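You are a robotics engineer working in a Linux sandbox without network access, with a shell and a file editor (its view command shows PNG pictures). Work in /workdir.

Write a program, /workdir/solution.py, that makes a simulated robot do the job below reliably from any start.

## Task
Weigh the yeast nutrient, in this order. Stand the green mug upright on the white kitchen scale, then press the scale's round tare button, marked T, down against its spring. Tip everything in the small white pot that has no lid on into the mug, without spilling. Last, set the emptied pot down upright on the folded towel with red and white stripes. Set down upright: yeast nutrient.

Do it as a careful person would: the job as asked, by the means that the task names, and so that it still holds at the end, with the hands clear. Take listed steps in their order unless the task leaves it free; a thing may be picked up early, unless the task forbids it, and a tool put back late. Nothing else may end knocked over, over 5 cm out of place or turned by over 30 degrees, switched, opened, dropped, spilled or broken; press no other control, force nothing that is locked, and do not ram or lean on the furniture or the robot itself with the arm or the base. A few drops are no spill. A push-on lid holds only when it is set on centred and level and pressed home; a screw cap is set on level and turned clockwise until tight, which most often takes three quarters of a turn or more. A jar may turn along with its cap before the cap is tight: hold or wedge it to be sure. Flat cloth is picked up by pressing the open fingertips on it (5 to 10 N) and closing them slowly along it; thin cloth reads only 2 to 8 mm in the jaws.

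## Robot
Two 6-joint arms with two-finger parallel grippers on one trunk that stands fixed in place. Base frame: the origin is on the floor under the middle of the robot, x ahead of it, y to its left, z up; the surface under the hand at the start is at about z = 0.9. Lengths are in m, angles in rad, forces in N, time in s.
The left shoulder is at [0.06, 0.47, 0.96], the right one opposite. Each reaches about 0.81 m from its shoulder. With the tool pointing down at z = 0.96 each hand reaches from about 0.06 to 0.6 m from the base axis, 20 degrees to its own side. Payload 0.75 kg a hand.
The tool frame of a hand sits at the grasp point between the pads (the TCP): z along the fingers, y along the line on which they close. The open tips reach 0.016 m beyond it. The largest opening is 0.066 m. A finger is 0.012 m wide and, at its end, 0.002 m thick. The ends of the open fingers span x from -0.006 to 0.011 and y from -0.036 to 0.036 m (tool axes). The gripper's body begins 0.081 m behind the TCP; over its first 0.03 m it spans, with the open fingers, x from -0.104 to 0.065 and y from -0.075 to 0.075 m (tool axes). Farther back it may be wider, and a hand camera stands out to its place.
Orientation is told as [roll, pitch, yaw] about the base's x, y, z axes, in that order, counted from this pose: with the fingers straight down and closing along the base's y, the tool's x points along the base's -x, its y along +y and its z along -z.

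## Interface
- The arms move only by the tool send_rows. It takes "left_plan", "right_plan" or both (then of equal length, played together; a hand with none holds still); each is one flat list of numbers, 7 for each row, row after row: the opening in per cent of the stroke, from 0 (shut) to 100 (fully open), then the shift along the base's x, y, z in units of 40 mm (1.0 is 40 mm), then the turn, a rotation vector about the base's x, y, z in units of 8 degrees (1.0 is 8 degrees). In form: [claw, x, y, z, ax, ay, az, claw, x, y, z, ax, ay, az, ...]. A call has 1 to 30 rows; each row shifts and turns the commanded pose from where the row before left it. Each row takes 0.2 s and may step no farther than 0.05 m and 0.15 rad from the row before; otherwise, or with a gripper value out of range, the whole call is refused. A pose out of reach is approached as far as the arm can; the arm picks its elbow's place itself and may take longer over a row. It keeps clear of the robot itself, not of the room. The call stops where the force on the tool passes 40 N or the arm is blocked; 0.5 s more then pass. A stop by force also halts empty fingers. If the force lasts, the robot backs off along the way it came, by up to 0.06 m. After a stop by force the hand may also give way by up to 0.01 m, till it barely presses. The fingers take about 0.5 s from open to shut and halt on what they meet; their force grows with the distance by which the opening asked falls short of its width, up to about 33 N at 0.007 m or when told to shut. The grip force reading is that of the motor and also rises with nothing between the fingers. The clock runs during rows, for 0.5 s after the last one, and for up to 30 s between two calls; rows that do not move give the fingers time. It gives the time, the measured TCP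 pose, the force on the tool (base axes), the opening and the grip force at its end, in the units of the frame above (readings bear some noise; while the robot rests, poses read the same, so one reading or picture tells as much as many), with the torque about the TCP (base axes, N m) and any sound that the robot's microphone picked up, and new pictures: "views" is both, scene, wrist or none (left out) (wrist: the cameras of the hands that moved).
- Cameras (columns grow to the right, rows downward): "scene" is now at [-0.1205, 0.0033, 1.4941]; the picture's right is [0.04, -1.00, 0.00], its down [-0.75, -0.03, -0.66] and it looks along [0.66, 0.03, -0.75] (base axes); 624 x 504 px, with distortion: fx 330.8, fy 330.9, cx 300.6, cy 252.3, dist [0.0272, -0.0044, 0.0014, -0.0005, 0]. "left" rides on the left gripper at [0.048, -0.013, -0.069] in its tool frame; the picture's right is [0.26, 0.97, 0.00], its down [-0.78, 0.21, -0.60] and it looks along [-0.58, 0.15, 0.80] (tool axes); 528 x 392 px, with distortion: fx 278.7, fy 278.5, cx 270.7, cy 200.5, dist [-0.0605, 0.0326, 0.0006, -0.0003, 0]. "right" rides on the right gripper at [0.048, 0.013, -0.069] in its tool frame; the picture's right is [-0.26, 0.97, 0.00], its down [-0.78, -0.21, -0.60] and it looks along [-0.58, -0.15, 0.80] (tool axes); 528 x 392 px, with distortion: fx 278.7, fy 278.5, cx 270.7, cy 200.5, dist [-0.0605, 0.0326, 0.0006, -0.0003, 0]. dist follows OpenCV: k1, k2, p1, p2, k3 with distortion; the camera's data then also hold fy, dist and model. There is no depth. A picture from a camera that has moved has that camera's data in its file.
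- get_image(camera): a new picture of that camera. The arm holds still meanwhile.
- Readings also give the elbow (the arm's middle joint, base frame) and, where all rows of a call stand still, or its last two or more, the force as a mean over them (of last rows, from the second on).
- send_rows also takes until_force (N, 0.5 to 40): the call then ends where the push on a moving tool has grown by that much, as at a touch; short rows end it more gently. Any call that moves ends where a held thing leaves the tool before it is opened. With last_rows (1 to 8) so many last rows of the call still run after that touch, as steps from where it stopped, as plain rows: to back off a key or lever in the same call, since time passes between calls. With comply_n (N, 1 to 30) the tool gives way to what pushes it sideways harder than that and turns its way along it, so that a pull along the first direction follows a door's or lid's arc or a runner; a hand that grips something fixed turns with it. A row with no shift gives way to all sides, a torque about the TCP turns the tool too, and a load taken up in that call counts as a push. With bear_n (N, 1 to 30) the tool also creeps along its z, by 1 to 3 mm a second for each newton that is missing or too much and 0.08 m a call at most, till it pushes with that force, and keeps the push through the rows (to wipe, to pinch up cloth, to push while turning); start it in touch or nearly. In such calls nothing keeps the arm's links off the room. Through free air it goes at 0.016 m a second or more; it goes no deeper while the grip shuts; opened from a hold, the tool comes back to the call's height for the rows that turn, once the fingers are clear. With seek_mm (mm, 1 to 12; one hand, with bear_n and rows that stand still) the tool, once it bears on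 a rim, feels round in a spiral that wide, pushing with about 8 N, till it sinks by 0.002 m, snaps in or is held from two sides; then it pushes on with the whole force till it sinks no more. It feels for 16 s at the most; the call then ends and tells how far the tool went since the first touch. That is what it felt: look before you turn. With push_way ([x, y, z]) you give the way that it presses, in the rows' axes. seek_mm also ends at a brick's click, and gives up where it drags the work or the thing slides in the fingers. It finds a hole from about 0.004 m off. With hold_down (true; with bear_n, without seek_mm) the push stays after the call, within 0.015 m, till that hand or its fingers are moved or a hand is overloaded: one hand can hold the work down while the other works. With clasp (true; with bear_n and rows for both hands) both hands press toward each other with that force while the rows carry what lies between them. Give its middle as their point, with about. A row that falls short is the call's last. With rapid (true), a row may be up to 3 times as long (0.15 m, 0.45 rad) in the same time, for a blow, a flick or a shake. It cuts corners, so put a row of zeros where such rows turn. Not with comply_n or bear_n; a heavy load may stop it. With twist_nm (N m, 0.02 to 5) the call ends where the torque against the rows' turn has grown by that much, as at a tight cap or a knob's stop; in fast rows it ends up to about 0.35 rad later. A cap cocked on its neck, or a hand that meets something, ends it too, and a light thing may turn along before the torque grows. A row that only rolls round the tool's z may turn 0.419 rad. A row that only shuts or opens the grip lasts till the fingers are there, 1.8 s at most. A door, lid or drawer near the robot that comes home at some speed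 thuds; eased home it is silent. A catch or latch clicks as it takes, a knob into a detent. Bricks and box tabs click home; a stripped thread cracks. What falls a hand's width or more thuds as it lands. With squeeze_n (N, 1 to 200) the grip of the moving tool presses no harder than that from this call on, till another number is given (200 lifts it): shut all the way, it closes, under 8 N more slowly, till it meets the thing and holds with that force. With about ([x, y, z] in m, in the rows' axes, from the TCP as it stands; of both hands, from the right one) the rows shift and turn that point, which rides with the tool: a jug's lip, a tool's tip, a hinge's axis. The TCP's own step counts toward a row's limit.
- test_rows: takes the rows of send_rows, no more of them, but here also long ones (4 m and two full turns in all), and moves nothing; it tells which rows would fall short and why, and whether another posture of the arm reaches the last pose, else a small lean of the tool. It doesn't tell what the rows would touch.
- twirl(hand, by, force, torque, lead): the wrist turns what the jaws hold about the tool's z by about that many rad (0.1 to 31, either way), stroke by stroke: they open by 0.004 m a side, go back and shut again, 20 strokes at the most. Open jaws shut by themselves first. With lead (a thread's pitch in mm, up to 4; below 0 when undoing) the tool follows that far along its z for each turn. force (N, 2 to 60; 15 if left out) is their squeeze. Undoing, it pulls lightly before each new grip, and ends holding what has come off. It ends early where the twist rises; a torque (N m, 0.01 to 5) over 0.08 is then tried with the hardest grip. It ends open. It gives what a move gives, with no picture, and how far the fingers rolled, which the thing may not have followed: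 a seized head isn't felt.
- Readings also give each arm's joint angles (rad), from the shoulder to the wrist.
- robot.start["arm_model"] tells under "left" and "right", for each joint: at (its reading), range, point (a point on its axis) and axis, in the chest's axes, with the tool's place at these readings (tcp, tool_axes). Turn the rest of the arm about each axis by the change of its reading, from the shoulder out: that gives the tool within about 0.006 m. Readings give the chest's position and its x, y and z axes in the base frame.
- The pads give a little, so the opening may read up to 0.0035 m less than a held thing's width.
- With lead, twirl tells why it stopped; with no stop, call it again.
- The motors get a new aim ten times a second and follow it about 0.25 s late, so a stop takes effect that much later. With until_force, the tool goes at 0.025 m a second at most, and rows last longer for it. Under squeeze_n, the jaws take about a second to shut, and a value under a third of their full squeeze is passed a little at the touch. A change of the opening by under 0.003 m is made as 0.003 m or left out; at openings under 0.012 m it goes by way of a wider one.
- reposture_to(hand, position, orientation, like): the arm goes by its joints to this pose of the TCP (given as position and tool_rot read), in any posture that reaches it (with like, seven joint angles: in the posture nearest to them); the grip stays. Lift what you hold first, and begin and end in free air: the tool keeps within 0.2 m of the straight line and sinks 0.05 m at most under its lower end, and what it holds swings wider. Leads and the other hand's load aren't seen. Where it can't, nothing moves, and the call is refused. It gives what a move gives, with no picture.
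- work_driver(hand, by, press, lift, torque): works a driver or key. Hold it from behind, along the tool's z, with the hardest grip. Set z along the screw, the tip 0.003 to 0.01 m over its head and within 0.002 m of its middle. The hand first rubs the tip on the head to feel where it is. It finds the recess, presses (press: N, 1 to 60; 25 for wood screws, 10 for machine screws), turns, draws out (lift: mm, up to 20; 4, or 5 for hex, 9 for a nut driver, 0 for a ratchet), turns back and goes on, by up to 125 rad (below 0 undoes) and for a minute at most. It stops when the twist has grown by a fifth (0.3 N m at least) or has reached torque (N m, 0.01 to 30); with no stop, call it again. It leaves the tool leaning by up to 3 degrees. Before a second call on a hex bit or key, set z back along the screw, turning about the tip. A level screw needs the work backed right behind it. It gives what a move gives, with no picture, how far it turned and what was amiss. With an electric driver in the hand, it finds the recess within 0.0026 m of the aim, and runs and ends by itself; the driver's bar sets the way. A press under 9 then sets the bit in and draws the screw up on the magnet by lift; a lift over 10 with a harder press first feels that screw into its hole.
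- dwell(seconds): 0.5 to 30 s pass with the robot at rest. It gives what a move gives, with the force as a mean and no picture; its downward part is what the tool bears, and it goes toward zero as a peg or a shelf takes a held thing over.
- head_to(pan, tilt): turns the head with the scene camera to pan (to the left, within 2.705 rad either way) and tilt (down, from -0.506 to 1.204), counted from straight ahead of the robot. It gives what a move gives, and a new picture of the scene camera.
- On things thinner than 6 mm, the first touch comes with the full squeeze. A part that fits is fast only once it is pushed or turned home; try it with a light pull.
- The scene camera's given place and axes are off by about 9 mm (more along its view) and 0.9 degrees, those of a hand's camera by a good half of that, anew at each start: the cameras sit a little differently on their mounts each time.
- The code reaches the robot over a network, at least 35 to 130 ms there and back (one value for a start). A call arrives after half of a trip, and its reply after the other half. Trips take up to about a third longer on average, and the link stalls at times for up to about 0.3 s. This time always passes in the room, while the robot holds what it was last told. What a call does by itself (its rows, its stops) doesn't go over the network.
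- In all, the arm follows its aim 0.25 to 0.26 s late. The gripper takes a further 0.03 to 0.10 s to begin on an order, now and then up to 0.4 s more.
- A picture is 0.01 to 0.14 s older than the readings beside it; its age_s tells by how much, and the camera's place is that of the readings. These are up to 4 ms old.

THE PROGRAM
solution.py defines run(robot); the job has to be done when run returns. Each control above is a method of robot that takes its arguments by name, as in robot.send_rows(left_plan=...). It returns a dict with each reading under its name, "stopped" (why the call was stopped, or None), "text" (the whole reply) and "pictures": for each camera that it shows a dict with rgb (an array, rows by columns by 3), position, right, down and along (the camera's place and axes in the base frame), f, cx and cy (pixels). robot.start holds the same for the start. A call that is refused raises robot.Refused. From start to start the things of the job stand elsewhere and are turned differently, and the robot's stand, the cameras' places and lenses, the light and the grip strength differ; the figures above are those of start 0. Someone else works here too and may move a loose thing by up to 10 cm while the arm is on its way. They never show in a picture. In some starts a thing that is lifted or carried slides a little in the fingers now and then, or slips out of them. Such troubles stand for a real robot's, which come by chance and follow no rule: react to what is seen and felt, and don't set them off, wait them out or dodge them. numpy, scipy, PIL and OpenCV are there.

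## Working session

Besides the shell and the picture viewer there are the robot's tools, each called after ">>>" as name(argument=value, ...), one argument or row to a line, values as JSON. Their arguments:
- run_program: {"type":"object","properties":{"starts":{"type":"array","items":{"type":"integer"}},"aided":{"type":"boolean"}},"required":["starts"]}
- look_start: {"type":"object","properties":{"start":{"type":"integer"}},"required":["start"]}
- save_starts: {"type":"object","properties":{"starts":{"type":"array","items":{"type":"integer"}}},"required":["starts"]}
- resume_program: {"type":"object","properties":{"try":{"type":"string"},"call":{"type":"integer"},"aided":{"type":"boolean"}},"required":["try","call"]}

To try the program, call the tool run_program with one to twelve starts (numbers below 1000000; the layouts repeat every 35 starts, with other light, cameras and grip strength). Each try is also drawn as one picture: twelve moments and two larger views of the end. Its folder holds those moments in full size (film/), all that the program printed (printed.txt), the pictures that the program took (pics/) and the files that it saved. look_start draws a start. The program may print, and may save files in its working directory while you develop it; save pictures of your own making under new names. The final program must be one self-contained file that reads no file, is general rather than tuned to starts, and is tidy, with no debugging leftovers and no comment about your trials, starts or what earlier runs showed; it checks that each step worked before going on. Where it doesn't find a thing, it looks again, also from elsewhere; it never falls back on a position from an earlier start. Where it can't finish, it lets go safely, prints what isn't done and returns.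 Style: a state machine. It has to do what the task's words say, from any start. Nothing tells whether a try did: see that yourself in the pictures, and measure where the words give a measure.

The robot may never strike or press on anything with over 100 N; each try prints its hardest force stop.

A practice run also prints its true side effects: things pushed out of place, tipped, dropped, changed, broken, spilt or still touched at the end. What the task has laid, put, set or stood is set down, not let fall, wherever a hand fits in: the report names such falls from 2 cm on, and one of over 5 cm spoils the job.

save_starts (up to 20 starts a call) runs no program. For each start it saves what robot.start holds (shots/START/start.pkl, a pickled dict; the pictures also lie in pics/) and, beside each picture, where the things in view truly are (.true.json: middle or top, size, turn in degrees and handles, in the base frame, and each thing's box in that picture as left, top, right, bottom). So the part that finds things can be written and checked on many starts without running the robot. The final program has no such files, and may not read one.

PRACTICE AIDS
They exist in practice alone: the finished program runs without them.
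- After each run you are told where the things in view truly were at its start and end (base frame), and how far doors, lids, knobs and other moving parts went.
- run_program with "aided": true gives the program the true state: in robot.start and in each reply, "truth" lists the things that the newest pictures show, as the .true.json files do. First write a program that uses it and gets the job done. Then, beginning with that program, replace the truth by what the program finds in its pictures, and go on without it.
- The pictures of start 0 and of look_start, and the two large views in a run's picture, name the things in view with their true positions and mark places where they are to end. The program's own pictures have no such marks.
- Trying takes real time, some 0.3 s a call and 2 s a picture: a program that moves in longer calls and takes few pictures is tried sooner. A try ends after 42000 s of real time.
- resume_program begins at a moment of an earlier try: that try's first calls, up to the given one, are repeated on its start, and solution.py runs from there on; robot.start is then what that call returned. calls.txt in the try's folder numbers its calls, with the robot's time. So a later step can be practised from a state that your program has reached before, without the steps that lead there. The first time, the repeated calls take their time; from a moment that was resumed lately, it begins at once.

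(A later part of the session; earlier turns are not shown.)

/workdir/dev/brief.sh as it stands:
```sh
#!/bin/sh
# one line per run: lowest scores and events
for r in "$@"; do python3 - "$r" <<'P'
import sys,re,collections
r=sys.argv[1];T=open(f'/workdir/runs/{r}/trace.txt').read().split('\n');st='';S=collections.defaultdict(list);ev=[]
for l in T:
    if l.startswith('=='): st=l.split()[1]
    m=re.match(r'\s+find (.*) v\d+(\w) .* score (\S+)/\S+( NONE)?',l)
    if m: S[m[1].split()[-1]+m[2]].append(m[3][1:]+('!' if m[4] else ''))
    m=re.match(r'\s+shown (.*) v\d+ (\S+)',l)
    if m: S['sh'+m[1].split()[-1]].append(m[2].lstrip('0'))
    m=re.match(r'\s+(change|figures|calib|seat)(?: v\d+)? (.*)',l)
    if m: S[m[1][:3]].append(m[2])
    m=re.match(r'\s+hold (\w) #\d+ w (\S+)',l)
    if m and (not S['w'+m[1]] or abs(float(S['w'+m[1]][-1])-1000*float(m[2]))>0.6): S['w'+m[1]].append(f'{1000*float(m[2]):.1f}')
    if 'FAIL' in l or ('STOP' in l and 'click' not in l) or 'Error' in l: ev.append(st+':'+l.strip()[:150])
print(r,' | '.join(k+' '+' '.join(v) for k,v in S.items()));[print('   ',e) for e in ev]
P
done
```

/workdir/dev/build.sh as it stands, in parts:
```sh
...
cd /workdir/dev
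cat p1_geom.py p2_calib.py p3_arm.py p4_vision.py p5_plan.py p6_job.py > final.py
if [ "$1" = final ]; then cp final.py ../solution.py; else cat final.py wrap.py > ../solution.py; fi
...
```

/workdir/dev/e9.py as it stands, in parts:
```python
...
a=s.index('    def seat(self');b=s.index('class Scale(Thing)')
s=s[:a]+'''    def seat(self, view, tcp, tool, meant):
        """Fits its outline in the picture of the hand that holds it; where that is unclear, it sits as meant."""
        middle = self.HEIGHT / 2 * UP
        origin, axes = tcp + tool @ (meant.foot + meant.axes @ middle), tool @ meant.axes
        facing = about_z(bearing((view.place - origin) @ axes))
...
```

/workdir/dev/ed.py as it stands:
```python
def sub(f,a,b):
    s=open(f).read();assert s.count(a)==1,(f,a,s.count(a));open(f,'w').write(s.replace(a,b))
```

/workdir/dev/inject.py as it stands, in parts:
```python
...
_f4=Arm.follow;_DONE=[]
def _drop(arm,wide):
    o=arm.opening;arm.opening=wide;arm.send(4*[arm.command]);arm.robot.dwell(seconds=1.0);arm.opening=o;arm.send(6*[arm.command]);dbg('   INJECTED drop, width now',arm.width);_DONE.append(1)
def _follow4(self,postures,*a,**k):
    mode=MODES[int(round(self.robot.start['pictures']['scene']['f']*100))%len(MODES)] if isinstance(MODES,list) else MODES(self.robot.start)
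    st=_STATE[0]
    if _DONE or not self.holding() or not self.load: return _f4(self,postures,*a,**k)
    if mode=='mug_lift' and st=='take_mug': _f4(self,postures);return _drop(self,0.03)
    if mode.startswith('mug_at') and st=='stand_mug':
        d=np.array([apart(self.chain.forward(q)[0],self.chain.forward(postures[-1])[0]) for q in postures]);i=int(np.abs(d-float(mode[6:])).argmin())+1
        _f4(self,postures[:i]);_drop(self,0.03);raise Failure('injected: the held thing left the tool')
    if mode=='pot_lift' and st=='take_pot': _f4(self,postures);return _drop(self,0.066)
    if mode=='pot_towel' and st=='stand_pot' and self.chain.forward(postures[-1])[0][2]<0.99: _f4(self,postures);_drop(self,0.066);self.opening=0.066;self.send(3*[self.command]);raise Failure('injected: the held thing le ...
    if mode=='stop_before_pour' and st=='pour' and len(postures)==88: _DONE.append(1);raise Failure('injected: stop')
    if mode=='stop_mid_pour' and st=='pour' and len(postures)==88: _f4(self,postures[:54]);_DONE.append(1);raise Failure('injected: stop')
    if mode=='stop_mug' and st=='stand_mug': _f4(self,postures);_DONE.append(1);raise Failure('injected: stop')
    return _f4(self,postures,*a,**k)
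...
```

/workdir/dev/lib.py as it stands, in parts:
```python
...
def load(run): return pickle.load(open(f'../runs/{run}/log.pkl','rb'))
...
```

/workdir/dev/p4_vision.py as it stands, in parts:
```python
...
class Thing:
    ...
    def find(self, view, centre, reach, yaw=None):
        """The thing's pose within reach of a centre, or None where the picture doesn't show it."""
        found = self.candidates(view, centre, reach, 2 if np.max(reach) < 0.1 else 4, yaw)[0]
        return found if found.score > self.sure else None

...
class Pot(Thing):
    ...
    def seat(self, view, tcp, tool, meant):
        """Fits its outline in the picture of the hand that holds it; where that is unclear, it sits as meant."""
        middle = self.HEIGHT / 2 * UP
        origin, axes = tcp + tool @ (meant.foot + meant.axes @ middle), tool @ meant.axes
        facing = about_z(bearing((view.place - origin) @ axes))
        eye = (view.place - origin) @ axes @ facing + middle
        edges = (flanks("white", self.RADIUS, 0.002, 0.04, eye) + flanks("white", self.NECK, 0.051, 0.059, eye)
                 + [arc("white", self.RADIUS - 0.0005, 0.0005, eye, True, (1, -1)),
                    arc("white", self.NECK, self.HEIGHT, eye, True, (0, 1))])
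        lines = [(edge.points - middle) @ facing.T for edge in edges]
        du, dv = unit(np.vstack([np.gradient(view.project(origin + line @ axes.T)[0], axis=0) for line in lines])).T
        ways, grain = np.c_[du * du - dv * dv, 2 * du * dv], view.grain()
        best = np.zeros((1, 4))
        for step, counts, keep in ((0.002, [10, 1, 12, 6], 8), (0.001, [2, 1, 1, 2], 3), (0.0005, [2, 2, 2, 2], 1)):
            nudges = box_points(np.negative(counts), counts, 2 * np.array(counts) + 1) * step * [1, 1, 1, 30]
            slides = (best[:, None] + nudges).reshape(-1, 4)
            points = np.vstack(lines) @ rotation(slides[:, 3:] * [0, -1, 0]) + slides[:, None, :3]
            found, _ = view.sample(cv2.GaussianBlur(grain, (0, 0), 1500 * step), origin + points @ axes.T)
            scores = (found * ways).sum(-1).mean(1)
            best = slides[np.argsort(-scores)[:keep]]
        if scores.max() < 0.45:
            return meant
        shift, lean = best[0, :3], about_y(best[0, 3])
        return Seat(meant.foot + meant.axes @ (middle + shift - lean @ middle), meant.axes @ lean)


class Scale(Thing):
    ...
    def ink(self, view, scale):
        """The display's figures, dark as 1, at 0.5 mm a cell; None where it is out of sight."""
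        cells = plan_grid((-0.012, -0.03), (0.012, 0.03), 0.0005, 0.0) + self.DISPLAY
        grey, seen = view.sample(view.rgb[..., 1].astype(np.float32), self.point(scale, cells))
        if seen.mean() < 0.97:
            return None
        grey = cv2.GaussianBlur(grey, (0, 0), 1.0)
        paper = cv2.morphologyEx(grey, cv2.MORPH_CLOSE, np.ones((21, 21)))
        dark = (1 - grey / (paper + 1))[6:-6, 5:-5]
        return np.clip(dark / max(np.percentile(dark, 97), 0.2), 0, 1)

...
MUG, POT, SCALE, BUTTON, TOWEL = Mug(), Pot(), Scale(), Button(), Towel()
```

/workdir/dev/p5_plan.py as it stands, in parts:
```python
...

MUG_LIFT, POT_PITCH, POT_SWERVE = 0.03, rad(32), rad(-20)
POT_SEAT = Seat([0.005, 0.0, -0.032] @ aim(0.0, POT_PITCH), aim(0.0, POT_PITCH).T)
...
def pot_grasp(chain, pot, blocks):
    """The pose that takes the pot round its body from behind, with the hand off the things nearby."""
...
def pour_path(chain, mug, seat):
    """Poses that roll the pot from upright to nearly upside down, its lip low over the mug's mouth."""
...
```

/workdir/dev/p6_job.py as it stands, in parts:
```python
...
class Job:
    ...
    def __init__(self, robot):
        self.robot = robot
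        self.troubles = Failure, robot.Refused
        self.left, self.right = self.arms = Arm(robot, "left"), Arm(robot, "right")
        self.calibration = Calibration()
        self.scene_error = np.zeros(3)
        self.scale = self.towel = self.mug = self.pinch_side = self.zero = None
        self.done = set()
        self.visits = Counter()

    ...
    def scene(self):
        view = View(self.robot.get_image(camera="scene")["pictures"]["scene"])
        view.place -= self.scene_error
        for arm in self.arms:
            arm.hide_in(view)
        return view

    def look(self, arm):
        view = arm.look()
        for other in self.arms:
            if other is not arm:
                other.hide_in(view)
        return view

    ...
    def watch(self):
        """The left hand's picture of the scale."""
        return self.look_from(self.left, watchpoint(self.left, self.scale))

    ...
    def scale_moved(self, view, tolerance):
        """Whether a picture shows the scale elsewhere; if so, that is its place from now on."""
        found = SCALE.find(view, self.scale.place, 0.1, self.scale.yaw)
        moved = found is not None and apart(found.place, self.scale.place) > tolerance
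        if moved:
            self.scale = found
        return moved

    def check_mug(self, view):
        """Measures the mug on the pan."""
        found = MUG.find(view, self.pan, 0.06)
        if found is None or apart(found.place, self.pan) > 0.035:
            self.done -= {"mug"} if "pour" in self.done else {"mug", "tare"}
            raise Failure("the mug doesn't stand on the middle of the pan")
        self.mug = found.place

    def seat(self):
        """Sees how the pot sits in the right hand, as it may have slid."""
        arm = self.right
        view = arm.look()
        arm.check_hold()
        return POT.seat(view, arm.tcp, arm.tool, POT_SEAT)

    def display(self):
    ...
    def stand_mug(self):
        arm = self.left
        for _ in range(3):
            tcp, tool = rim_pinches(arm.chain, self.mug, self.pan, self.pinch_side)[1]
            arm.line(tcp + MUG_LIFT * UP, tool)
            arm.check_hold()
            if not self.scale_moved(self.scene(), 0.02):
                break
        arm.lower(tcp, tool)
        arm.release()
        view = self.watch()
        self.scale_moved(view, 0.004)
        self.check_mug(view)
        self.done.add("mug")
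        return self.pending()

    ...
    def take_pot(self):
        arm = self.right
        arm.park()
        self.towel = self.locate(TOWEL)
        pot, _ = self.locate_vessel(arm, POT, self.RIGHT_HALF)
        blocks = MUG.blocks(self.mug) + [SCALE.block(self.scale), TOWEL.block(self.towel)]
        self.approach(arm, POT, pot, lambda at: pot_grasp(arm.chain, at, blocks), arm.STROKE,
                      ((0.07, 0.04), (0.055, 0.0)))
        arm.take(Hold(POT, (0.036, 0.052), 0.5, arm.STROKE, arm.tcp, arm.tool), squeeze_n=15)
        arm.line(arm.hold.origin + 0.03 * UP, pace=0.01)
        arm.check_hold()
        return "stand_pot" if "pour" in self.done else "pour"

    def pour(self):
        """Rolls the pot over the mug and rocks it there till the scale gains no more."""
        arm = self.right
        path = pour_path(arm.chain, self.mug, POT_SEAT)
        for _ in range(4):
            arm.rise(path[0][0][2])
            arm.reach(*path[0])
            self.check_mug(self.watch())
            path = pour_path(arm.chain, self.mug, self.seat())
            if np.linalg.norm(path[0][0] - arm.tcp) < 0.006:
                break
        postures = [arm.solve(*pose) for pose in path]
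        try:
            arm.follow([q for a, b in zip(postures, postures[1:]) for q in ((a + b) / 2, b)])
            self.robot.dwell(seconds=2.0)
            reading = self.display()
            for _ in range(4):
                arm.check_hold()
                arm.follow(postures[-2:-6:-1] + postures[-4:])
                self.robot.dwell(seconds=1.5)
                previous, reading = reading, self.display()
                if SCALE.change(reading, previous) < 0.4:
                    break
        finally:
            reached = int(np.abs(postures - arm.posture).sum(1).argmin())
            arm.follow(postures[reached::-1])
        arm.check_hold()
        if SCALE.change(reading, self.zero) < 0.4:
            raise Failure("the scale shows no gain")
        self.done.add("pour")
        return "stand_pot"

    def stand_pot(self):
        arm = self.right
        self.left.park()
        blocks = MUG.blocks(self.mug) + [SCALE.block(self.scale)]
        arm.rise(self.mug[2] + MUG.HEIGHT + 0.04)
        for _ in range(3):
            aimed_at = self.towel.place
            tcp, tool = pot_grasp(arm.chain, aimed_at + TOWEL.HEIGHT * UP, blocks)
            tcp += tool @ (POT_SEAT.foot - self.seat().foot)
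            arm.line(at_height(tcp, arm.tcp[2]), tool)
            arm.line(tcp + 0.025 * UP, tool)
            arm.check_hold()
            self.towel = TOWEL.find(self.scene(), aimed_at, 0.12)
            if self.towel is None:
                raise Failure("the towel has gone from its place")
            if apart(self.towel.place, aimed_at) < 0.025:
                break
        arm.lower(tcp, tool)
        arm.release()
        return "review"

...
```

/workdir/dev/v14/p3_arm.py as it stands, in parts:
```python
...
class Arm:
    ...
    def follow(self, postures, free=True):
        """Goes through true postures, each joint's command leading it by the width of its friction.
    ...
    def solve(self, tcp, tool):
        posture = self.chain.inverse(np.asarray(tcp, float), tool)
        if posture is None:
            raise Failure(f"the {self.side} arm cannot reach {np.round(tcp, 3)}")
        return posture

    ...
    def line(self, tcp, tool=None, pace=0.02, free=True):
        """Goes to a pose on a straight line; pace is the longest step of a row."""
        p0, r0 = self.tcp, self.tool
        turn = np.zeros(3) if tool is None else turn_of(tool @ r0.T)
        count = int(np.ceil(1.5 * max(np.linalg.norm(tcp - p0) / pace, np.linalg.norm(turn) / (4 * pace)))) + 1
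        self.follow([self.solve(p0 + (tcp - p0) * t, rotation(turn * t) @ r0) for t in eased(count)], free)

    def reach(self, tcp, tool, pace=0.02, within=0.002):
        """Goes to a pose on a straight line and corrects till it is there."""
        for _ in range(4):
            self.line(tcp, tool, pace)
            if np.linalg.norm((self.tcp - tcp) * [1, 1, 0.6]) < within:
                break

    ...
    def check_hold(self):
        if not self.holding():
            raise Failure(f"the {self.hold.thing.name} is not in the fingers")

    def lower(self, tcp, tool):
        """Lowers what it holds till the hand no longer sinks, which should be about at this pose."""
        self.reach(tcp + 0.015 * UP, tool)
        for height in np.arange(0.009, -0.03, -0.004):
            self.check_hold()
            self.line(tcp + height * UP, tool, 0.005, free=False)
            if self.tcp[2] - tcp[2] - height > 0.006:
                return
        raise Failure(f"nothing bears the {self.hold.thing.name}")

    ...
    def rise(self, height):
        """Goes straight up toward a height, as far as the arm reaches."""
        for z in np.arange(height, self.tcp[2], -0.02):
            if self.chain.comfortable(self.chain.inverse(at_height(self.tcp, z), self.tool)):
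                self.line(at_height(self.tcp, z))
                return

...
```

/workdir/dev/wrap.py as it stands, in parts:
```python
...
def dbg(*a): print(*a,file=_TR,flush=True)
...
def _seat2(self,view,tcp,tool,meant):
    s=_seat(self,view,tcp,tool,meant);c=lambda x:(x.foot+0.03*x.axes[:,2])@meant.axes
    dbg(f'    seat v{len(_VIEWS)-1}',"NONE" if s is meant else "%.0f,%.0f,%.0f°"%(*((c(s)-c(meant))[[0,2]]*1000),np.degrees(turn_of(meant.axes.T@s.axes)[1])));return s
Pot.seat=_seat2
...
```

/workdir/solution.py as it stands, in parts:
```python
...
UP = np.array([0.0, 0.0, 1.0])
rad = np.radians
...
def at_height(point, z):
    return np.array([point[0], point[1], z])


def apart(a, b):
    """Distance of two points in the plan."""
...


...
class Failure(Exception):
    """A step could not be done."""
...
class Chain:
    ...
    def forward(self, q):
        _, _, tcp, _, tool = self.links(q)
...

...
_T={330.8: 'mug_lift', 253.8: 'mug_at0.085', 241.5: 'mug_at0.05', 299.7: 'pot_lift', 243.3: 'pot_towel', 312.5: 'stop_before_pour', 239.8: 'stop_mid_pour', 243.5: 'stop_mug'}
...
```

View /workdir/dev/z.png

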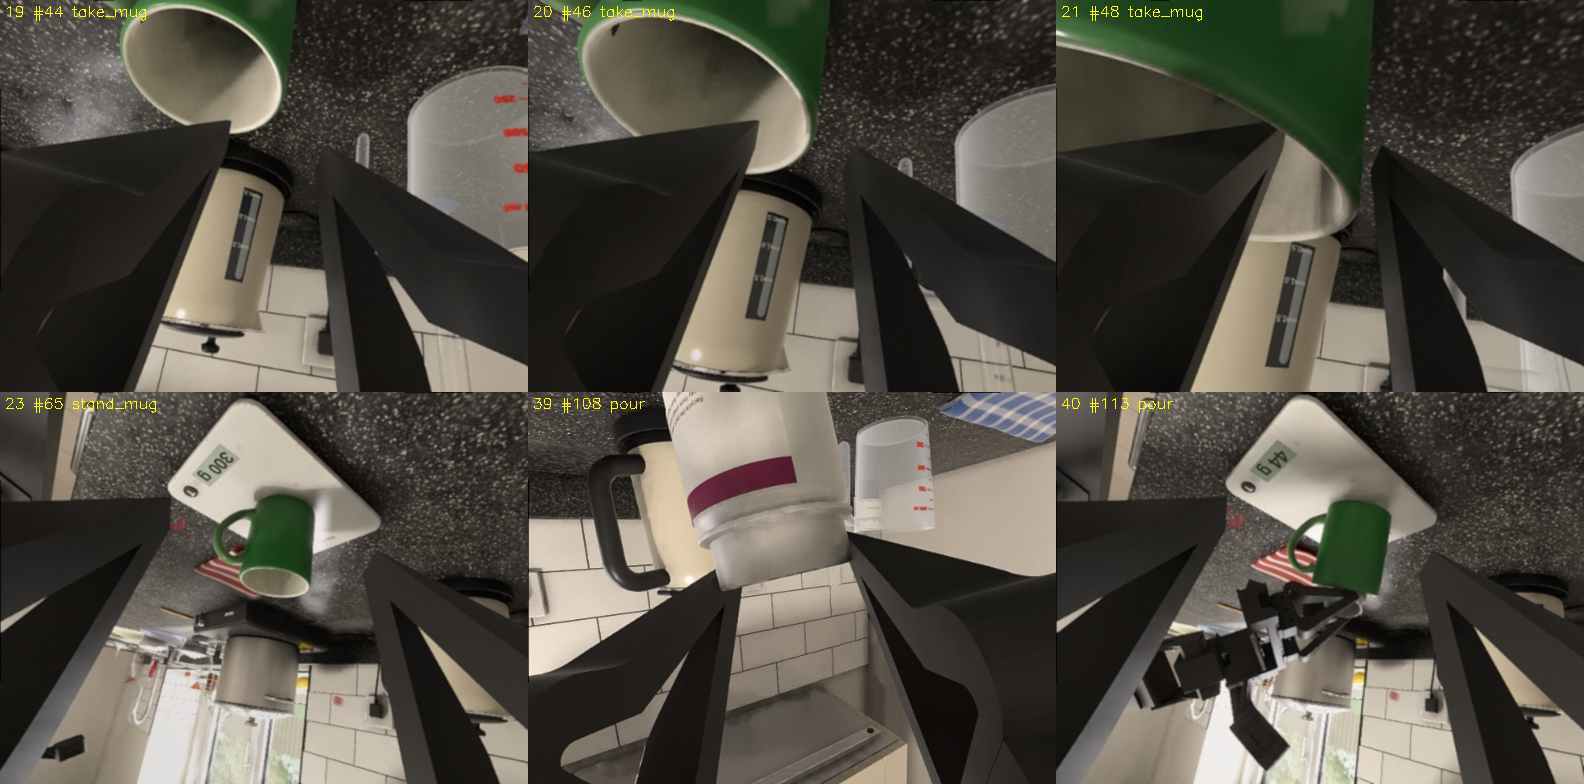

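```bash
cd /workdir/dev; cat > e11.py <<'E'
from ed import sub
f='p4_vision.py'
sub(f,'''"""Fits its outline in the picture of the hand that holds it; where that is unclear, it sits as meant."""''','''"""Fits its outline, near the seat that was meant, in the holding hand's picture; None if that is unclear."""''')
sub(f,"            return meant\n","            return None\n")
f='p5_plan.py'
sub(f,"MUG_LIFT, POT_PITCH, POT_SWERVE = 0.03, rad(32), rad(-20)","LIFT, POT_PITCH, POT_SWERVE = 0.03, rad(32), rad(-20)")
for f in('p5_plan.py','p6_job.py'):
    s=open(f).read().replace('MUG_LIFT','LIFT');open(f,'w').write(s)
f='p6_job.py'
sub(f,"self.scale = self.towel = self.mug = self.pinch_side = self.zero = None","self.scale = self.towel = self.mug = self.pinch_side = self.seat = self.zero = None")
sub(f,'''    def seat(self):
        """Sees how the pot sits in the right hand, as it may have slid."""
        arm = self.right
        view = arm.look()
        arm.check_hold()
        return POT.seat(view, arm.tcp, arm.tool, POT_SEAT)
''','''    def check_seat(self):
        """Measures the pot in the right hand. One that has slid far, or hangs by its neck, has to be taken anew."""
        arm = self.right
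        view = arm.look()
        arm.check_hold()
        self.seat = POT.seat(view, arm.tcp, arm.tool, POT_SEAT) or self.seat
        if arm.width < 2 * POT.NECK + 0.002 or np.linalg.norm(self.seat.foot - POT_SEAT.foot) > 0.02:
            raise Failure("the pot has slid too far in the fingers")
''')
sub(f,'''        arm.line(arm.hold.origin + 0.03 * UP, pace=0.01)
        arm.check_hold()
''','''        arm.line(arm.hold.origin + LIFT * UP, pace=0.01)
        self.seat = POT_SEAT
        self.check_seat()
''')
sub(f,'''        path = pour_path(arm.chain, self.mug, POT_SEAT)
        for _ in range(4):
            arm.rise(path[0][0][2])
            arm.reach(*path[0])
            self.check_mug(self.watch())
            path = pour_path(arm.chain, self.mug, self.seat())
            if np.linalg.norm(path[0][0] - arm.tcp) < 0.006:
                break
''','''        tcp, tool = pour_path(arm.chain, self.mug, self.seat)[0]
        arm.rise(tcp[2] + LIFT)
        arm.line(tcp + LIFT * UP, tool)
        for _ in range(6):
            self.check_mug(self.watch())
            self.check_seat()
            path = pour_path(arm.chain, self.mug, self.seat)
            if np.linalg.norm(path[0][0] - arm.tcp) < 0.007:
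                break
            arm.reach(*path[0])
        else:
            raise Failure("the pot doesn't come to rest over the mug")
''')
sub(f,'''            arm.follow(postures[reached::-1])
''','''            way_back = [(tcp + LIFT * UP, tool) for tcp, tool in path[reached::-1]]
            arm.line(*way_back[0])
            arm.follow([arm.solve(*pose) for pose in way_back])
''')
sub(f,'''        arm.rise(self.mug[2] + MUG.HEIGHT + 0.04)
        for _ in range(3):
            aimed_at = self.towel.place
            tcp, tool = pot_grasp(arm.chain, aimed_at + TOWEL.HEIGHT * UP, blocks)
            tcp += tool @ (POT_SEAT.foot - self.seat().foot)
            arm.line(at_height(tcp, arm.tcp[2]), tool)
            arm.line(tcp + 0.025 * UP, tool)
            arm.check_hold()
            self.towel = TOWEL.find(self.scene(), aimed_at, 0.12)
            if self.towel is None:
                raise Failure("the towel has gone from its place")
            if apart(self.towel.place, aimed_at) < 0.025:
                break
        arm.lower(tcp, tool)
''','''        arm.rise(self.mug[2] + MUG.HEIGHT + 2 * LIFT)
        for _ in range(3):
            aimed_at = self.towel.place
            tcp, tool = pot_grasp(arm.chain, aimed_at + TOWEL.HEIGHT * UP, blocks)
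            arm.line(at_height(tcp, arm.tcp[2]), tool)
            arm.line(tcp + LIFT * UP, tool)
            self.towel = TOWEL.find(self.scene(), aimed_at, 0.12)
            if self.towel is None:
                raise Failure("the towel has gone from its place")
            if apart(self.towel.place, aimed_at) < 0.025:
                break
        else:
            raise Failure("the towel doesn't stay in its place")
        self.measure_seat()
        arm.lower(tcp + tool @ (POT_SEAT.foot - self.seat.foot), tool)
''')
sub(f,'''    def check_seat(self):
        """Measures the pot in the right hand. One that has slid far, or hangs by its neck, has to be taken anew."""
        arm = self.right
        view = arm.look()
        arm.check_hold()
        self.seat = POT.seat(view, arm.tcp, arm.tool, POT_SEAT) or self.seat
        if arm.width < 2''','''    def measure_seat(self):
        arm = self.right
        view = arm.look()
        arm.check_hold()
        self.seat = POT.seat(view, arm.tcp, arm.tool, POT_SEAT) or self.seat

    def check_seat(self):
        """A pot that has slid far in the fingers, or hangs by its neck, has to be taken anew."""
        self.measure_seat()
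        if self.right.width < 2''')
sub(f,'''            if not self.scale_moved(self.scene(), 0.02):
                break
''','''            if not self.scale_moved(self.scene(), 0.02):
                break
        else:
            raise Failure("the scale doesn't stay in its place")
''')
sub('p3_arm.py',"self.reach(tcp + 0.015 * UP, tool)","self.reach(tcp + 0.015 * UP, tool, 0.01)")
sub('wrap.py','"NONE" if s is meant else','"NONE" if s is None else')
sub('wrap.py','''    dbg(f'    seat v{len(_VIEWS)-1}',"NONE" if s is None else''','''    dbg(f'    seat v{len(_VIEWS)-1}',"NONE" if s is None else''')
sub('inject.py',"    if mode=='pot_towel'","    if mode=='pot_neck' and st=='pour' and self.chain.forward(postures[-1])[0][2]>1.04:\n        _f4(self,postures[:1]);_f4(self,[self.solve(self.hold.origin+0.028*UP,self.tool)]);_drop(self,0.066);return self.line(self.chain.forward(postures[-1])[0])\n    if mode=='pot_towel'")
E
python3 e11.py; ./build.sh; awk 'length>120{print FILENAME": "FNR}' p?_*.py
cat > mkinject.py <<'E'
import pickle,sys
M={int(a.split('=')[0]):a.split('=')[1] for a in sys.argv[1:]}
T={round(float(pickle.load(open(f'../shots/{s}/start.pkl','rb'))['pictures']['scene']['f']),2):m for s,m in M.items()}
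print(T)
open('../solution.py','a').write(open('inject.py').read()+f"_T={T}\nMODES=lambda s:_T[min(_T,key=lambda f:abs(f-s['pictures']['scene']['f']))]\n")
E
python3 mkinject.py 3=pot_lift 12=pot_neck 4=mug_at0.07 34=mug_at0.11; ./brief.sh 017_start0 017_start1 017_start2 017_start5 | cut -c1-700; grep "== stand_pot" -A22 ../runs/017_start5/trace.txt | cut -c1-120
```

```text
1282 final.py
{299.7: 'pot_lift', 265.7: 'pot_neck', 312.5: 'mug_at0.07', 292.4: 'mug_at0.11'}
017_start0 cal 0.00017 29 [5, 5] | scales .81 .81 .68 | scalel .76 .70 | mugl .65 .66 .67 .67 .59 .56 .56 .57 .59 | shmug .58 .56 .58 .54 | wl 6.9 0.0 6.9 | potr .93 .94 .61 .69 .84 | buttonr .93 .94 | fig 1 28.5 | towels .63 .62 .56 | shpot .71 .43 | wr 46.1 | sea -2,2,-2° -2,2,-2° -2,2,-2° | cha 0.08 0.88
    take_mug:FAIL the green mug is not in the fingers
017_start1 cal 0.0002 29 [5, 5] | scales .78 .78 .75 | scalel .72 .70 | mugl .77 .75 .77 .75 .66 .64 .63 .64 .65 | shmug .71 .77 .71 .77 | wl 6.9 3.6 6.9 | potr .94 .94 .70 .75 .84 | buttonr .95 .95 | fig 1 29.0 | towels .62 .69 .50 | shpot .45 .58 | wr 46.2 | sea -0,0,-3° -0,1,-2° -1,1,-2° | cha 0.06 0.88
    stand_mug:FAIL injected: the held thing left the tool
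017_start2 cal 0.00021 29 [5, 5] | scales .80 .80 .77 | scalel .77 .72 | mugl .77 .76 .78 .75 .75 .73 .70 .74 | shmug .69 .73 .68 .76 | wl 6.2 3.5 6.9 | potr .95 .94 .62 .83 .57 .62 .64 .83 | buttonr .94 .95 | fig 1 28.5 | towels .69 .69 .69 .61 | shpot .39 .57 .44 .57 | wr 46.8 46.1 | sea 1,-2,1° 1,-1,0° | cha 0.14 0.79
    stand_mug:FAIL injected: the held thing left the tool
    pour:#112 t=243.7 send_rows STOP=stopped in row 10 (right hand): the held thing left the tool; the commanded pose is now the measured one ['stopped in row 
    pour:FAIL the right arm stopped: stopped in row 10 (right hand): the held thing left the tool; the commanded pose is now the measured one
017_start5 cal 0.00018 32 [5, 5] | scales .80 .80 .80 | scalel .68 .67 | mugl .68 .67 .62 .58 .60 .64 | shmug .63 .60 | wl 6.9 | potr .94 .94 .67 .81 .90 .81 .89 .57 .79 .91 | buttonr .95 .95 | fig 1 28.5 | towels .69 .63 .63 .65 .63 | shpot .47 .58 .22 .46 .30 | wr 46.7 | sea -2,2,-2° -3,2,0° 1,1,-2° | cha 0.11 0.87
    stand_pot:FAIL injected: the held thing left the tool
    take_pot:FAIL the open white pot has gone from its place
== stand_pot #99 t=235.0
    hold r #101 w 0.0466 gf 12.4
    seat v36 -3,2,0°
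  #102 t=245.4 r line [ 0.4875 -0.315   1.0603] err [0.2 0.2 0.9] rot 0.1 F [9.7, 7.7, -1.7] w 0.0466 q [ 0.56 -0.13  2.
   INJECTED drop, width now 0.0462
  #107 t=256.6 r line [ 0.4875 -0.315   0.9725] err [ 0.3 -0.1 -2.9] rot 0.4 F [2.2, -0.4, 1.5] w 0.0659 q [ 0.56  0.02 
  FAIL injected: the held thing left the tool
== clear_hands #107 t=256.6
  #110 t=262.2 r line [ 0.4326 -0.3153  1.0045] err [-0.1  0.5  2.1] rot 0.0 F [12.7, 6.8, -2.2] w 0.0659 q [ 0.67 -0.2 
  #111 t=265.0 r line [ 0.4326 -0.3148  1.1   ] err [-1.5  0.4 -0.4] rot 0.0 F [1.0, -0.8, -10.0] w 0.0659 q [ 0.67 -0.3
== take_pot #112 t=268.8
    find striped towel v37s [ 0.49  -0.315  0.9  ] yaw 63 d [  10. -315.] score 0.63/0.00
    find open white pot v39r [ 0.4935 -0.315   0.9   ] yaw 0 d [-15.5  17.5] score 0.81/0.20
    find open white pot v39r [ 0.491 -0.316  0.917] yaw 0 d [-18.   16.5] score 0.90/0.16
    shown open white pot v40 0.22
  FAIL the open white pot has gone from its place
== clear_hands #118 t=278.9
  #119 t=281.3 r line [ 0.4269 -0.3154  1.1   ] err [-1.6 -0.1  0.1] rot 0.0 F [1.3, -1.1, -9.6] w 0.0659 q [ 0.69 -0.34
== take_pot #120 t=285.1
    find striped towel v41s [ 0.49  -0.315  0.9  ] yaw 63 d [  10. -315.] score 0.63/0.00
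    find open white pot v43r [ 0.494 -0.315  0.9  ] yaw 0 d [-15.   17.5] score 0.81/0.20
    find open white pot v43r [ 0.491  -0.3155  0.917 ] yaw 0 d [-18.  17.] score 0.89/0.16
    shown open white pot v44 0.46
--
== stand_pot #132 t=307.0
  #133 t=309.4 r line [ 0.4858 -0.3155  1.053 ] err [-1.8 -1.8  0.5] rot 0.0 F [0.8, -1.6, -8.5] w 0.0467 q [ 0.56 -0.14
    hold r #134 w 0.0467 gf 13.9
    seat v47 1,1,-2°
  #135 t=311.9 r line [ 0.4826 -0.315   1.0544] err [0.6 0.  1.9] rot 0.2 F [11.9, 9.3, 1.1] w 0.0467 q [ 0.57 -0.14  2.
  #136 t=314.5 r line [ 0.4826 -0.315   0.973 ] err [ 0.1  1.6 -0.5] rot 0.2 F [1.2, 2.9, 5.6] w 0.0467 q [ 0.57  0.    
    hold r #136 w 0.0467 gf 13.8
    find striped towel v48s [ 0.49  -0.305  0.9  ] yaw 63 d [ 0. 10.] score 0.65/0.18
  #138 t=316.1 r line [ 0.4826 -0.315   0.963 ] err [0.9 0.3 0.1] rot 0.2 F [0.8, 3.5, 5.1] w 0.0467 q [ 0.56  0.02  2.2
    hold r #138 w 0.0467 gf 13.4
  #139 t=317.7 r line [ 0.4826 -0.315   0.957 ] err [ 0.  -0.3 -1.6] rot 0.2 F [-0.5, -3.3, 2.1] w 0.0467 q [ 0.56  0.04
    hold r #139 w 0.0467 gf 14.4
  #140 t=319.2 r line [ 0.4826 -0.315   0.953 ] err [0.7 0.8 0.1] rot 0.2 F [3.6, 0.1, 5.3] w 0.0467 q [ 0.57  0.05  2.2
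    hold r #140 w 0.0467 gf 14.2
  #141 t=320.8 r line [ 0.4826 -0.315   0.949 ] err [ 0.1  1.5 -0.7] rot 0.3 F [2.8, -0.8, 6.5] w 0.0467 q [ 0.57  0.06 
    hold r #141 w 0.0467 gf 13.7
  #142 t=322.4 r line [ 0.4826 -0.315   0.945 ] err [1.1 1.2 4.1] rot 0.5 F [1.0, 1.3, 8.8] w 0.0467 q [ 0.57  0.06  2.2
    hold r #142 w 0.0467 gf 14.0
  #143 t=324.2 r line [ 0.4826 -0.315   0.941 ] err [2.5 1.3 7.5] rot 1.3 F [2.0, 0.7, 10.8] w 0.0467 q [ 0.57  0.07  2.
  #146 t=330.2 r line [ 0.4288 -0.3133  0.9816] err [1.2 0.8 0.4] rot 0.0 F [12.9, 5.5, -3.4] w 0.0658 q [ 0.69 -0.15  2
== review #146 t=330.2
  #147 t=333.2 r line [ 0.43   -0.3124  1.1   ] err [-2.5  0.7 -1.1] rot 0.0 F [0.8, -1.1, -10.0] w 0.0658 q [ 0.69 -0.3
    find striped towel v49s [ 0.49  -0.315  0.9  ] yaw 63 d [  10. -315.] score 0.63/0.00
```

```bash
cd /workdir; tail -60 solution.py; ls runs | tail -5
```

```text
    return f if f.score>self.sure else None
Thing.find=_find2
_fig=Scale.figures;_chg=Scale.change;_ink=Scale.ink;_INK=[]
def _fig2(ink):
    c=np.flatnonzero((ink>0.6).sum(0)>3);dbg('    figures',_fig(ink),np.ptp(c)*0.5 if len(c) else None);return _fig(ink)
def _chg2(a,b): dbg('    change',round(_chg(a,b),2));return _chg(a,b)
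def _ink2(self,*a):
    i=_ink(self,*a);_INK.append(i);return i
Scale.figures=staticmethod(_fig2);Scale.change=staticmethod(_chg2);Scale.ink=_ink2
_solve=Calibration.solve
def _solve2(self):
    m=_solve(self);dbg('  calib',round(m,5),len(self.matches),[self.linked(a) for a in dict.fromkeys(s[0] for s in self.shots)]);return m
Calibration.solve=_solve2
_check=Arm.check_hold
def _check2(self):
    import sys
    if INHAND and sys._getframe(1).f_code.co_name!='lower': self.look()
    dbg(f'    hold {self.side[0]} #{self.robot.n} w {self.width} gf {self.robot.last[self.side+"_grip_force"]}')
    return _check(self)
Arm.check_hold=_check2
_shown=Thing.shown
def _shown2(self,view,place):
    dbg(f'    shown {self.name} v{len(_VIEWS)-1} {self.match(view, place[None], np.zeros(1), 0.006)[0]:.2f}');return _shown(self,view,place)
Thing.shown=_shown2
_seat=Pot.seat
def _seat2(self,view,tcp,tool,meant):
    s=_seat(self,view,tcp,tool,meant);c=lambda x:(x.foot+0.03*x.axes[:,2])@meant.axes
    dbg(f'    seat v{len(_VIEWS)-1}',"NONE" if s is None else "%.0f,%.0f,%.0f°"%(*((c(s)-c(meant))[[0,2]]*1000),np.degrees(turn_of(meant.axes.T@s.axes)[1])));return s
Pot.seat=_seat2
_run=run
def run(robot):
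    try: _run(_Robot(robot))
    except Exception: dbg(_tb.format_exc());print('EXC',_tb.format_exc()[-300:])
    finally:
        _pickle.dump(dict(ink=_INK,moves=_MOVES,log=_LOG,views=_VIEWS,start={k:v for k,v in robot.start.items()}),open('log.pkl','wb'));_TR.flush()

# ---- injected troubles, chosen by the start's camera noise
import hashlib as _h
_f4=Arm.follow;_DONE=[]
def _drop(arm,wide):
    o=arm.opening;arm.opening=wide;arm.send(4*[arm.command]);arm.robot.dwell(seconds=1.0);arm.opening=o;arm.send(6*[arm.command]);dbg('   INJECTED drop, width now',arm.width);_DONE.append(1)
def _follow4(self,postures,*a,**k):
    mode=MODES[int(round(self.robot.start['pictures']['scene']['f']*100))%len(MODES)] if isinstance(MODES,list) else MODES(self.robot.start)
    st=_STATE[0]
    if _DONE or not self.holding() or not self.load: return _f4(self,postures,*a,**k)
    if mode=='mug_lift' and st=='take_mug': _f4(self,postures);return _drop(self,0.03)
    if mode.startswith('mug_at') and st=='stand_mug':
        d=np.array([apart(self.chain.forward(q)[0],self.chain.forward(postures[-1])[0]) for q in postures]);i=int(np.abs(d-float(mode[6:])).argmin())+1
        _f4(self,postures[:i]);_drop(self,0.03);raise Failure('injected: the held thing left the tool')
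    if mode=='pot_lift' and st=='take_pot': _f4(self,postures);return _drop(self,0.066)
    if mode=='pot_neck' and st=='pour' and self.chain.forward(postures[-1])[0][2]>1.04:
        _f4(self,postures[:1]);_f4(self,[self.solve(self.hold.origin+0.028*UP,self.tool)]);_drop(self,0.066);return self.line(self.chain.forward(postures[-1])[0])
    if mode=='pot_towel' and st=='stand_pot' and self.chain.forward(postures[-1])[0][2]<0.99: _f4(self,postures);_drop(self,0.066);self.opening=0.066;self.send(3*[self.command]);raise Failure('injected: the held thing left the tool')
    if mode=='stop_before_pour' and st=='pour' and len(postures)==88: _DONE.append(1);raise Failure('injected: stop')
    if mode=='stop_mid_pour' and st=='pour' and len(postures)==88: _f4(self,postures[:54]);_DONE.append(1);raise Failure('injected: stop')
    if mode=='stop_mug' and st=='stand_mug': _f4(self,postures);_DONE.append(1);raise Failure('injected: stop')
    return _f4(self,postures,*a,**k)
Arm.follow=_follow4
_T={299.7: 'pot_lift', 265.7: 'pot_neck', 312.5: 'mug_at0.07', 292.4: 'mug_at0.11'}
MODES=lambda s:_T[min(_T,key=lambda f:abs(f-s['pictures']['scene']['f']))]
017_start3
017_start5
017_start6
017_start8
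017_start9
```

>>> run_program(
  starts=[3,12,4,34],
  aided=true,
)

```text
start 3: the program ran to its end; ended at 402 s after 181 calls; force stops 2, the hardest at 40 N; side effects: none; picture: runs/018_start3/film.png
truly, at the start (base frame, m): mug middle [0.513, 0.166, 0.947], turned -144.0 degrees; kitchen scale pan top [0.448, 0.0, 0.918], turned -90.0 degrees; kitchen scale tare button middle [0.344, -0.055, 0.919], slid to -0.0 (shut 0.0, open 0.002); yeast nutrient pot middle [0.315, -0.206, 0.93], turned 43.0 degrees; folded tea towel middle [0.54, -0.21, 0.908], turned -90.0 degrees; tea towel middle [0.45, 0.432, 0.903], its own corners [[0.275, 0.534, 0.901], [0.278, 0.529, 0.903], [0.284, 0.531, 0.904], [0.289, 0.531, 0.906]], 26% lying open; induction plate heat dial middle [0.619, -0.55, 0.937], turned to 210.0 degrees (shut 210.0, open 0.0)
truly, at the end (base frame, m): mug middle [0.428, 0.0, 0.965], turned -168.0 degrees; kitchen scale tare button middle [0.344, -0.055, 0.919], slid to -0.0 (shut 0.0, open 0.002); yeast nutrient pot middle [0.54, -0.202, 0.947], turned 28.0 degrees; folded tea towel middle [0.54, -0.21, 0.908], turned -90.0 degrees; tea towel middle [0.45, 0.432, 0.903], its own corners [[0.275, 0.534, 0.901], [0.278, 0.529, 0.903], [0.284, 0.531, 0.904], [0.289, 0.531, 0.906]], 26% lying open; induction plate heat dial middle [0.619, -0.55, 0.937], turned to 210.0 degrees (shut 210.0, open 0.0)
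truly, parts that move: kitchen scale tare button slides from 0 (shut) to 2 (open) mm: -0 at the start, -0 to 2 on the way, -0 at the end; induction plate heat dial turns from 210 (shut) to 0 (open) degrees: 210 at the start, 210 to 210 on the way, 210 at the end; kettle switch turns from 0 (shut) to 14 (open) degrees: 0 at the start, 0 to 0 on the way, 0 at the end; kettle lid turns from 0 (shut) to 82 (open) degrees: -0 at the start, -0 to -0 on the way, -0 at the end; narrow top drawer slides from 0 (shut) to 420 (open) mm: 0 at the start, 0 to 0 on the way, 0 at the end; narrow middle drawer slides from 0 (shut) to 420 (open) mm: 0 at the start, 0 to 0 on the way, 0 at the end
take_mug: the green mug has gone from its place
take_pot: the pot has slid too far in the fingers
clearing the hands: the right arm stopped: stopped in row 8 (right hand): the force on the tool passed its limit at 40 N (the readings are from after the stop); the commanded pose is now the measured one
clearing the hands: the right arm stopped: stopped in row 8 (right hand): the force on the tool passed its limit at 40 N (the readings are from after the stop); the commanded pose is now the measured one
Done.

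start 12: the program ran to its end; ended at 425 s after 182 calls; force stops 3, the hardest at 40 N; side effects: none; picture: runs/018_start12/film.png
truly, at the start (base frame, m): mug middle [0.578, 0.162, 0.947], turned -79.0 degrees; kitchen scale pan top [0.548, 0.0, 0.918], turned -90.0 degrees; kitchen scale tare button middle [0.444, -0.055, 0.919], slid to -0.0 (shut 0.0, open 0.002); yeast nutrient pot middle [0.359, -0.189, 0.93], turned -137.0 degrees; folded tea towel middle [0.576, -0.266, 0.908], turned -26.0 degrees; tea towel middle [0.55, 0.432, 0.903], its own corners [[0.375, 0.534, 0.901], [0.378, 0.529, 0.903], [0.384, 0.531, 0.904], [0.389, 0.531, 0.906]], 26% lying open
truly, at the end (base frame, m): mug middle [0.554, -0.021, 0.965], turned -81.0 degrees; kitchen scale pan top [0.548, 0.0, 0.918], turned -90.0 degrees; kitchen scale tare button middle [0.444, -0.055, 0.919], slid to -0.0 (shut 0.0, open 0.002); yeast nutrient pot middle [0.58, -0.269, 0.947], turned -163.0 degrees; folded tea towel middle [0.576, -0.266, 0.908], turned -26.0 degrees; tea towel middle [0.55, 0.432, 0.903], its own corners [[0.375, 0.534, 0.901], [0.378, 0.529, 0.903], [0.384, 0.531, 0.904], [0.389, 0.531, 0.906]], 26% lying open
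truly, parts that move: kitchen scale tare button slides from 0 (shut) to 2 (open) mm: -0 at the start, -0 to 2 on the way, -0 at the end; narrow top drawer slides from 0 (shut) to 420 (open) mm: 0 at the start, 0 to 0 on the way, 0 at the end; induction plate heat dial turns from 210 (shut) to 0 (open) degrees: 210 at the start, 210 to 210 on the way, 210 at the end; kettle switch turns from 0 (shut) to 14 (open) degrees: 0 at the start, 0 to 0 on the way, 0 at the end; kettle lid turns from 0 (shut) to 82 (open) degrees: -0 at the start, -0 to -0 on the way, -0 at the end; narrow middle drawer slides from 0 (shut) to 420 (open) mm: 0 at the start, 0 to 0 on the way, 0 at the end
pour: the pot has slid too far in the fingers
clearing the hands: the right arm stopped: stopped in row 9 (right hand): the force on the tool passed its limit at 40 N (the readings are from after the stop); the commanded pose is now the measured one
clearing the hands: the right arm stopped: stopped in row 10 (right hand): the force on the tool passed its limit at 40 N (the readings are from after the stop); the commanded pose is now the measured one
clearing the hands: the right arm stopped: stopped in row 10 (right hand): the force on the tool passed its limit at 40 N (the readings are from after the stop); the commanded pose is now the measured one
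Done.

start 4: the program ran to its end; ended at 462 s after 222 calls; force stops 0; side effects: mug tipped; picture: runs/018_start4/film.png
truly, at the start (base frame, m): mug middle [0.44, 0.21, 0.947], turned -157.0 degrees; kitchen scale pan top [0.448, 0.05, 0.918], turned -90.0 degrees; kitchen scale tare button middle [0.344, -0.005, 0.919], slid to -0.0 (shut 0.0, open 0.002); yeast nutrient pot middle [0.283, -0.111, 0.93], turned 84.0 degrees; folded tea towel middle [0.474, -0.287, 0.908], turned 86.0 degrees; tea towel middle [0.45, 0.482, 0.903], its own corners [[0.275, 0.584, 0.901], [0.278, 0.579, 0.903], [0.284, 0.581, 0.904], [0.289, 0.581, 0.906]], 26% lying open; induction plate heat dial middle [0.619, -0.5, 0.937], turned to 210.0 degrees (shut 210.0, open 0.0)
truly, at the end (base frame, m): mug middle [0.434, 0.177, 0.937], turned 174.0 degrees; kitchen scale pan top [0.448, 0.05, 0.918], turned -90.0 degrees; kitchen scale tare button middle [0.344, -0.005, 0.919], slid to -0.0 (shut 0.0, open 0.002); yeast nutrient pot middle [0.283, -0.111, 0.93], turned 84.0 degrees; folded tea towel middle [0.474, -0.287, 0.908], turned 86.0 degrees; tea towel middle [0.45, 0.482, 0.903], its own corners [[0.275, 0.584, 0.901], [0.278, 0.579, 0.903], [0.284, 0.581, 0.904], [0.289, 0.581, 0.906]], 26% lying open; induction plate heat dial middle [0.619, -0.5, 0.937], turned to 210.0 degrees (shut 210.0, open 0.0); measuring jug middle [0.7, 0.365, 0.972], turned -90.0 degrees
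truly, parts that move: kitchen scale tare button slides from 0 (shut) to 2 (open) mm: -0 at the start, -0 to -0 on the way, -0 at the end; induction plate heat dial turns from 210 (shut) to 0 (open) degrees: 210 at the start, 210 to 210 on the way, 210 at the end; kettle switch turns from 0 (shut) to 14 (open) degrees: 0 at the start, 0 to 0 on the way, 0 at the end; kettle lid turns from 0 (shut) to 82 (open) degrees: -0 at the start, -0 to -0 on the way, -0 at the end; narrow top drawer slides from 0 (shut) to 420 (open) mm: 0 at the start, 0 to 0 on the way, 0 at the end
stand_mug: the left arm stopped: stopped in row 8 (left hand): the held thing left the tool; the commanded pose is now the measured one
take_mug: no upright green mug is to be seen
take_mug: no upright green mug is to be seen
take_mug: no upright green mug is to be seen
take_mug: no upright green mug is to be seen
take_mug: no upright green mug is to be seen
take_mug: no upright green mug is to be seen
take_mug: no upright green mug is to be seen
Not done: stand the green mug on the scale; press the tare button; tip the pot into the mug; set the pot down on the striped towel

start 34: the program ran to its end; ended at 328 s after 149 calls; force stops 0; side effects: none; picture: runs/018_start34/film.png
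truly, at the start (base frame, m): mug middle [0.508, 0.278, 0.947], turned -145.0 degrees; kitchen scale pan top [0.498, 0.05, 0.918], turned -90.0 degrees; kitchen scale tare button middle [0.394, -0.005, 0.919], slid to -0.0 (shut 0.0, open 0.002); yeast nutrient pot middle [0.309, -0.19, 0.93], turned 68.0 degrees; folded tea towel middle [0.59, -0.16, 0.908], turned -90.0 degrees; tea towel middle [0.5, 0.482, 0.903], its own corners [[0.325, 0.584, 0.901], [0.328, 0.579, 0.903], [0.334, 0.581, 0.904], [0.339, 0.581, 0.906]], 26% lying open; induction plate heat dial middle [0.669, -0.5, 0.937], turned to 210.0 degrees (shut 210.0, open 0.0)
truly, at the end (base frame, m): mug middle [0.481, 0.04, 0.965], turned -135.0 degrees; kitchen scale tare button middle [0.394, -0.005, 0.919], slid to -0.0 (shut 0.0, open 0.002); yeast nutrient pot middle [0.594, -0.146, 0.947], turned 57.0 degrees; folded tea towel middle [0.59, -0.16, 0.908], turned -90.0 degrees; tea towel middle [0.5, 0.482, 0.903], its own corners [[0.325, 0.584, 0.901], [0.328, 0.579, 0.903], [0.334, 0.581, 0.904], [0.339, 0.581, 0.906]], 26% lying open; induction plate heat dial middle [0.669, -0.5, 0.937], turned to 210.0 degrees (shut 210.0, open 0.0)
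truly, parts that move: kitchen scale tare button slides from 0 (shut) to 2 (open) mm: -0 at the start, -0 to 2 on the way, -0 at the end; induction plate heat dial turns from 210 (shut) to 0 (open) degrees: 210 at the start, 210 to 210 on the way, 210 at the end; kettle switch turns from 0 (shut) to 14 (open) degrees: 0 at the start, 0 to 0 on the way, 0 at the end; narrow top drawer slides from 0 (shut) to 420 (open) mm: 0 at the start, 0 to 0 on the way, 0 at the end; kettle lid turns from 0 (shut) to 82 (open) degrees: -0 at the start, -0 to -0 on the way, -0 at the end; narrow middle drawer slides from 0 (shut) to 420 (open) mm: 0 at the start, 0 to 0 on the way, 0 at the end
stand_mug: injected: the held thing left the tool
Done.
```

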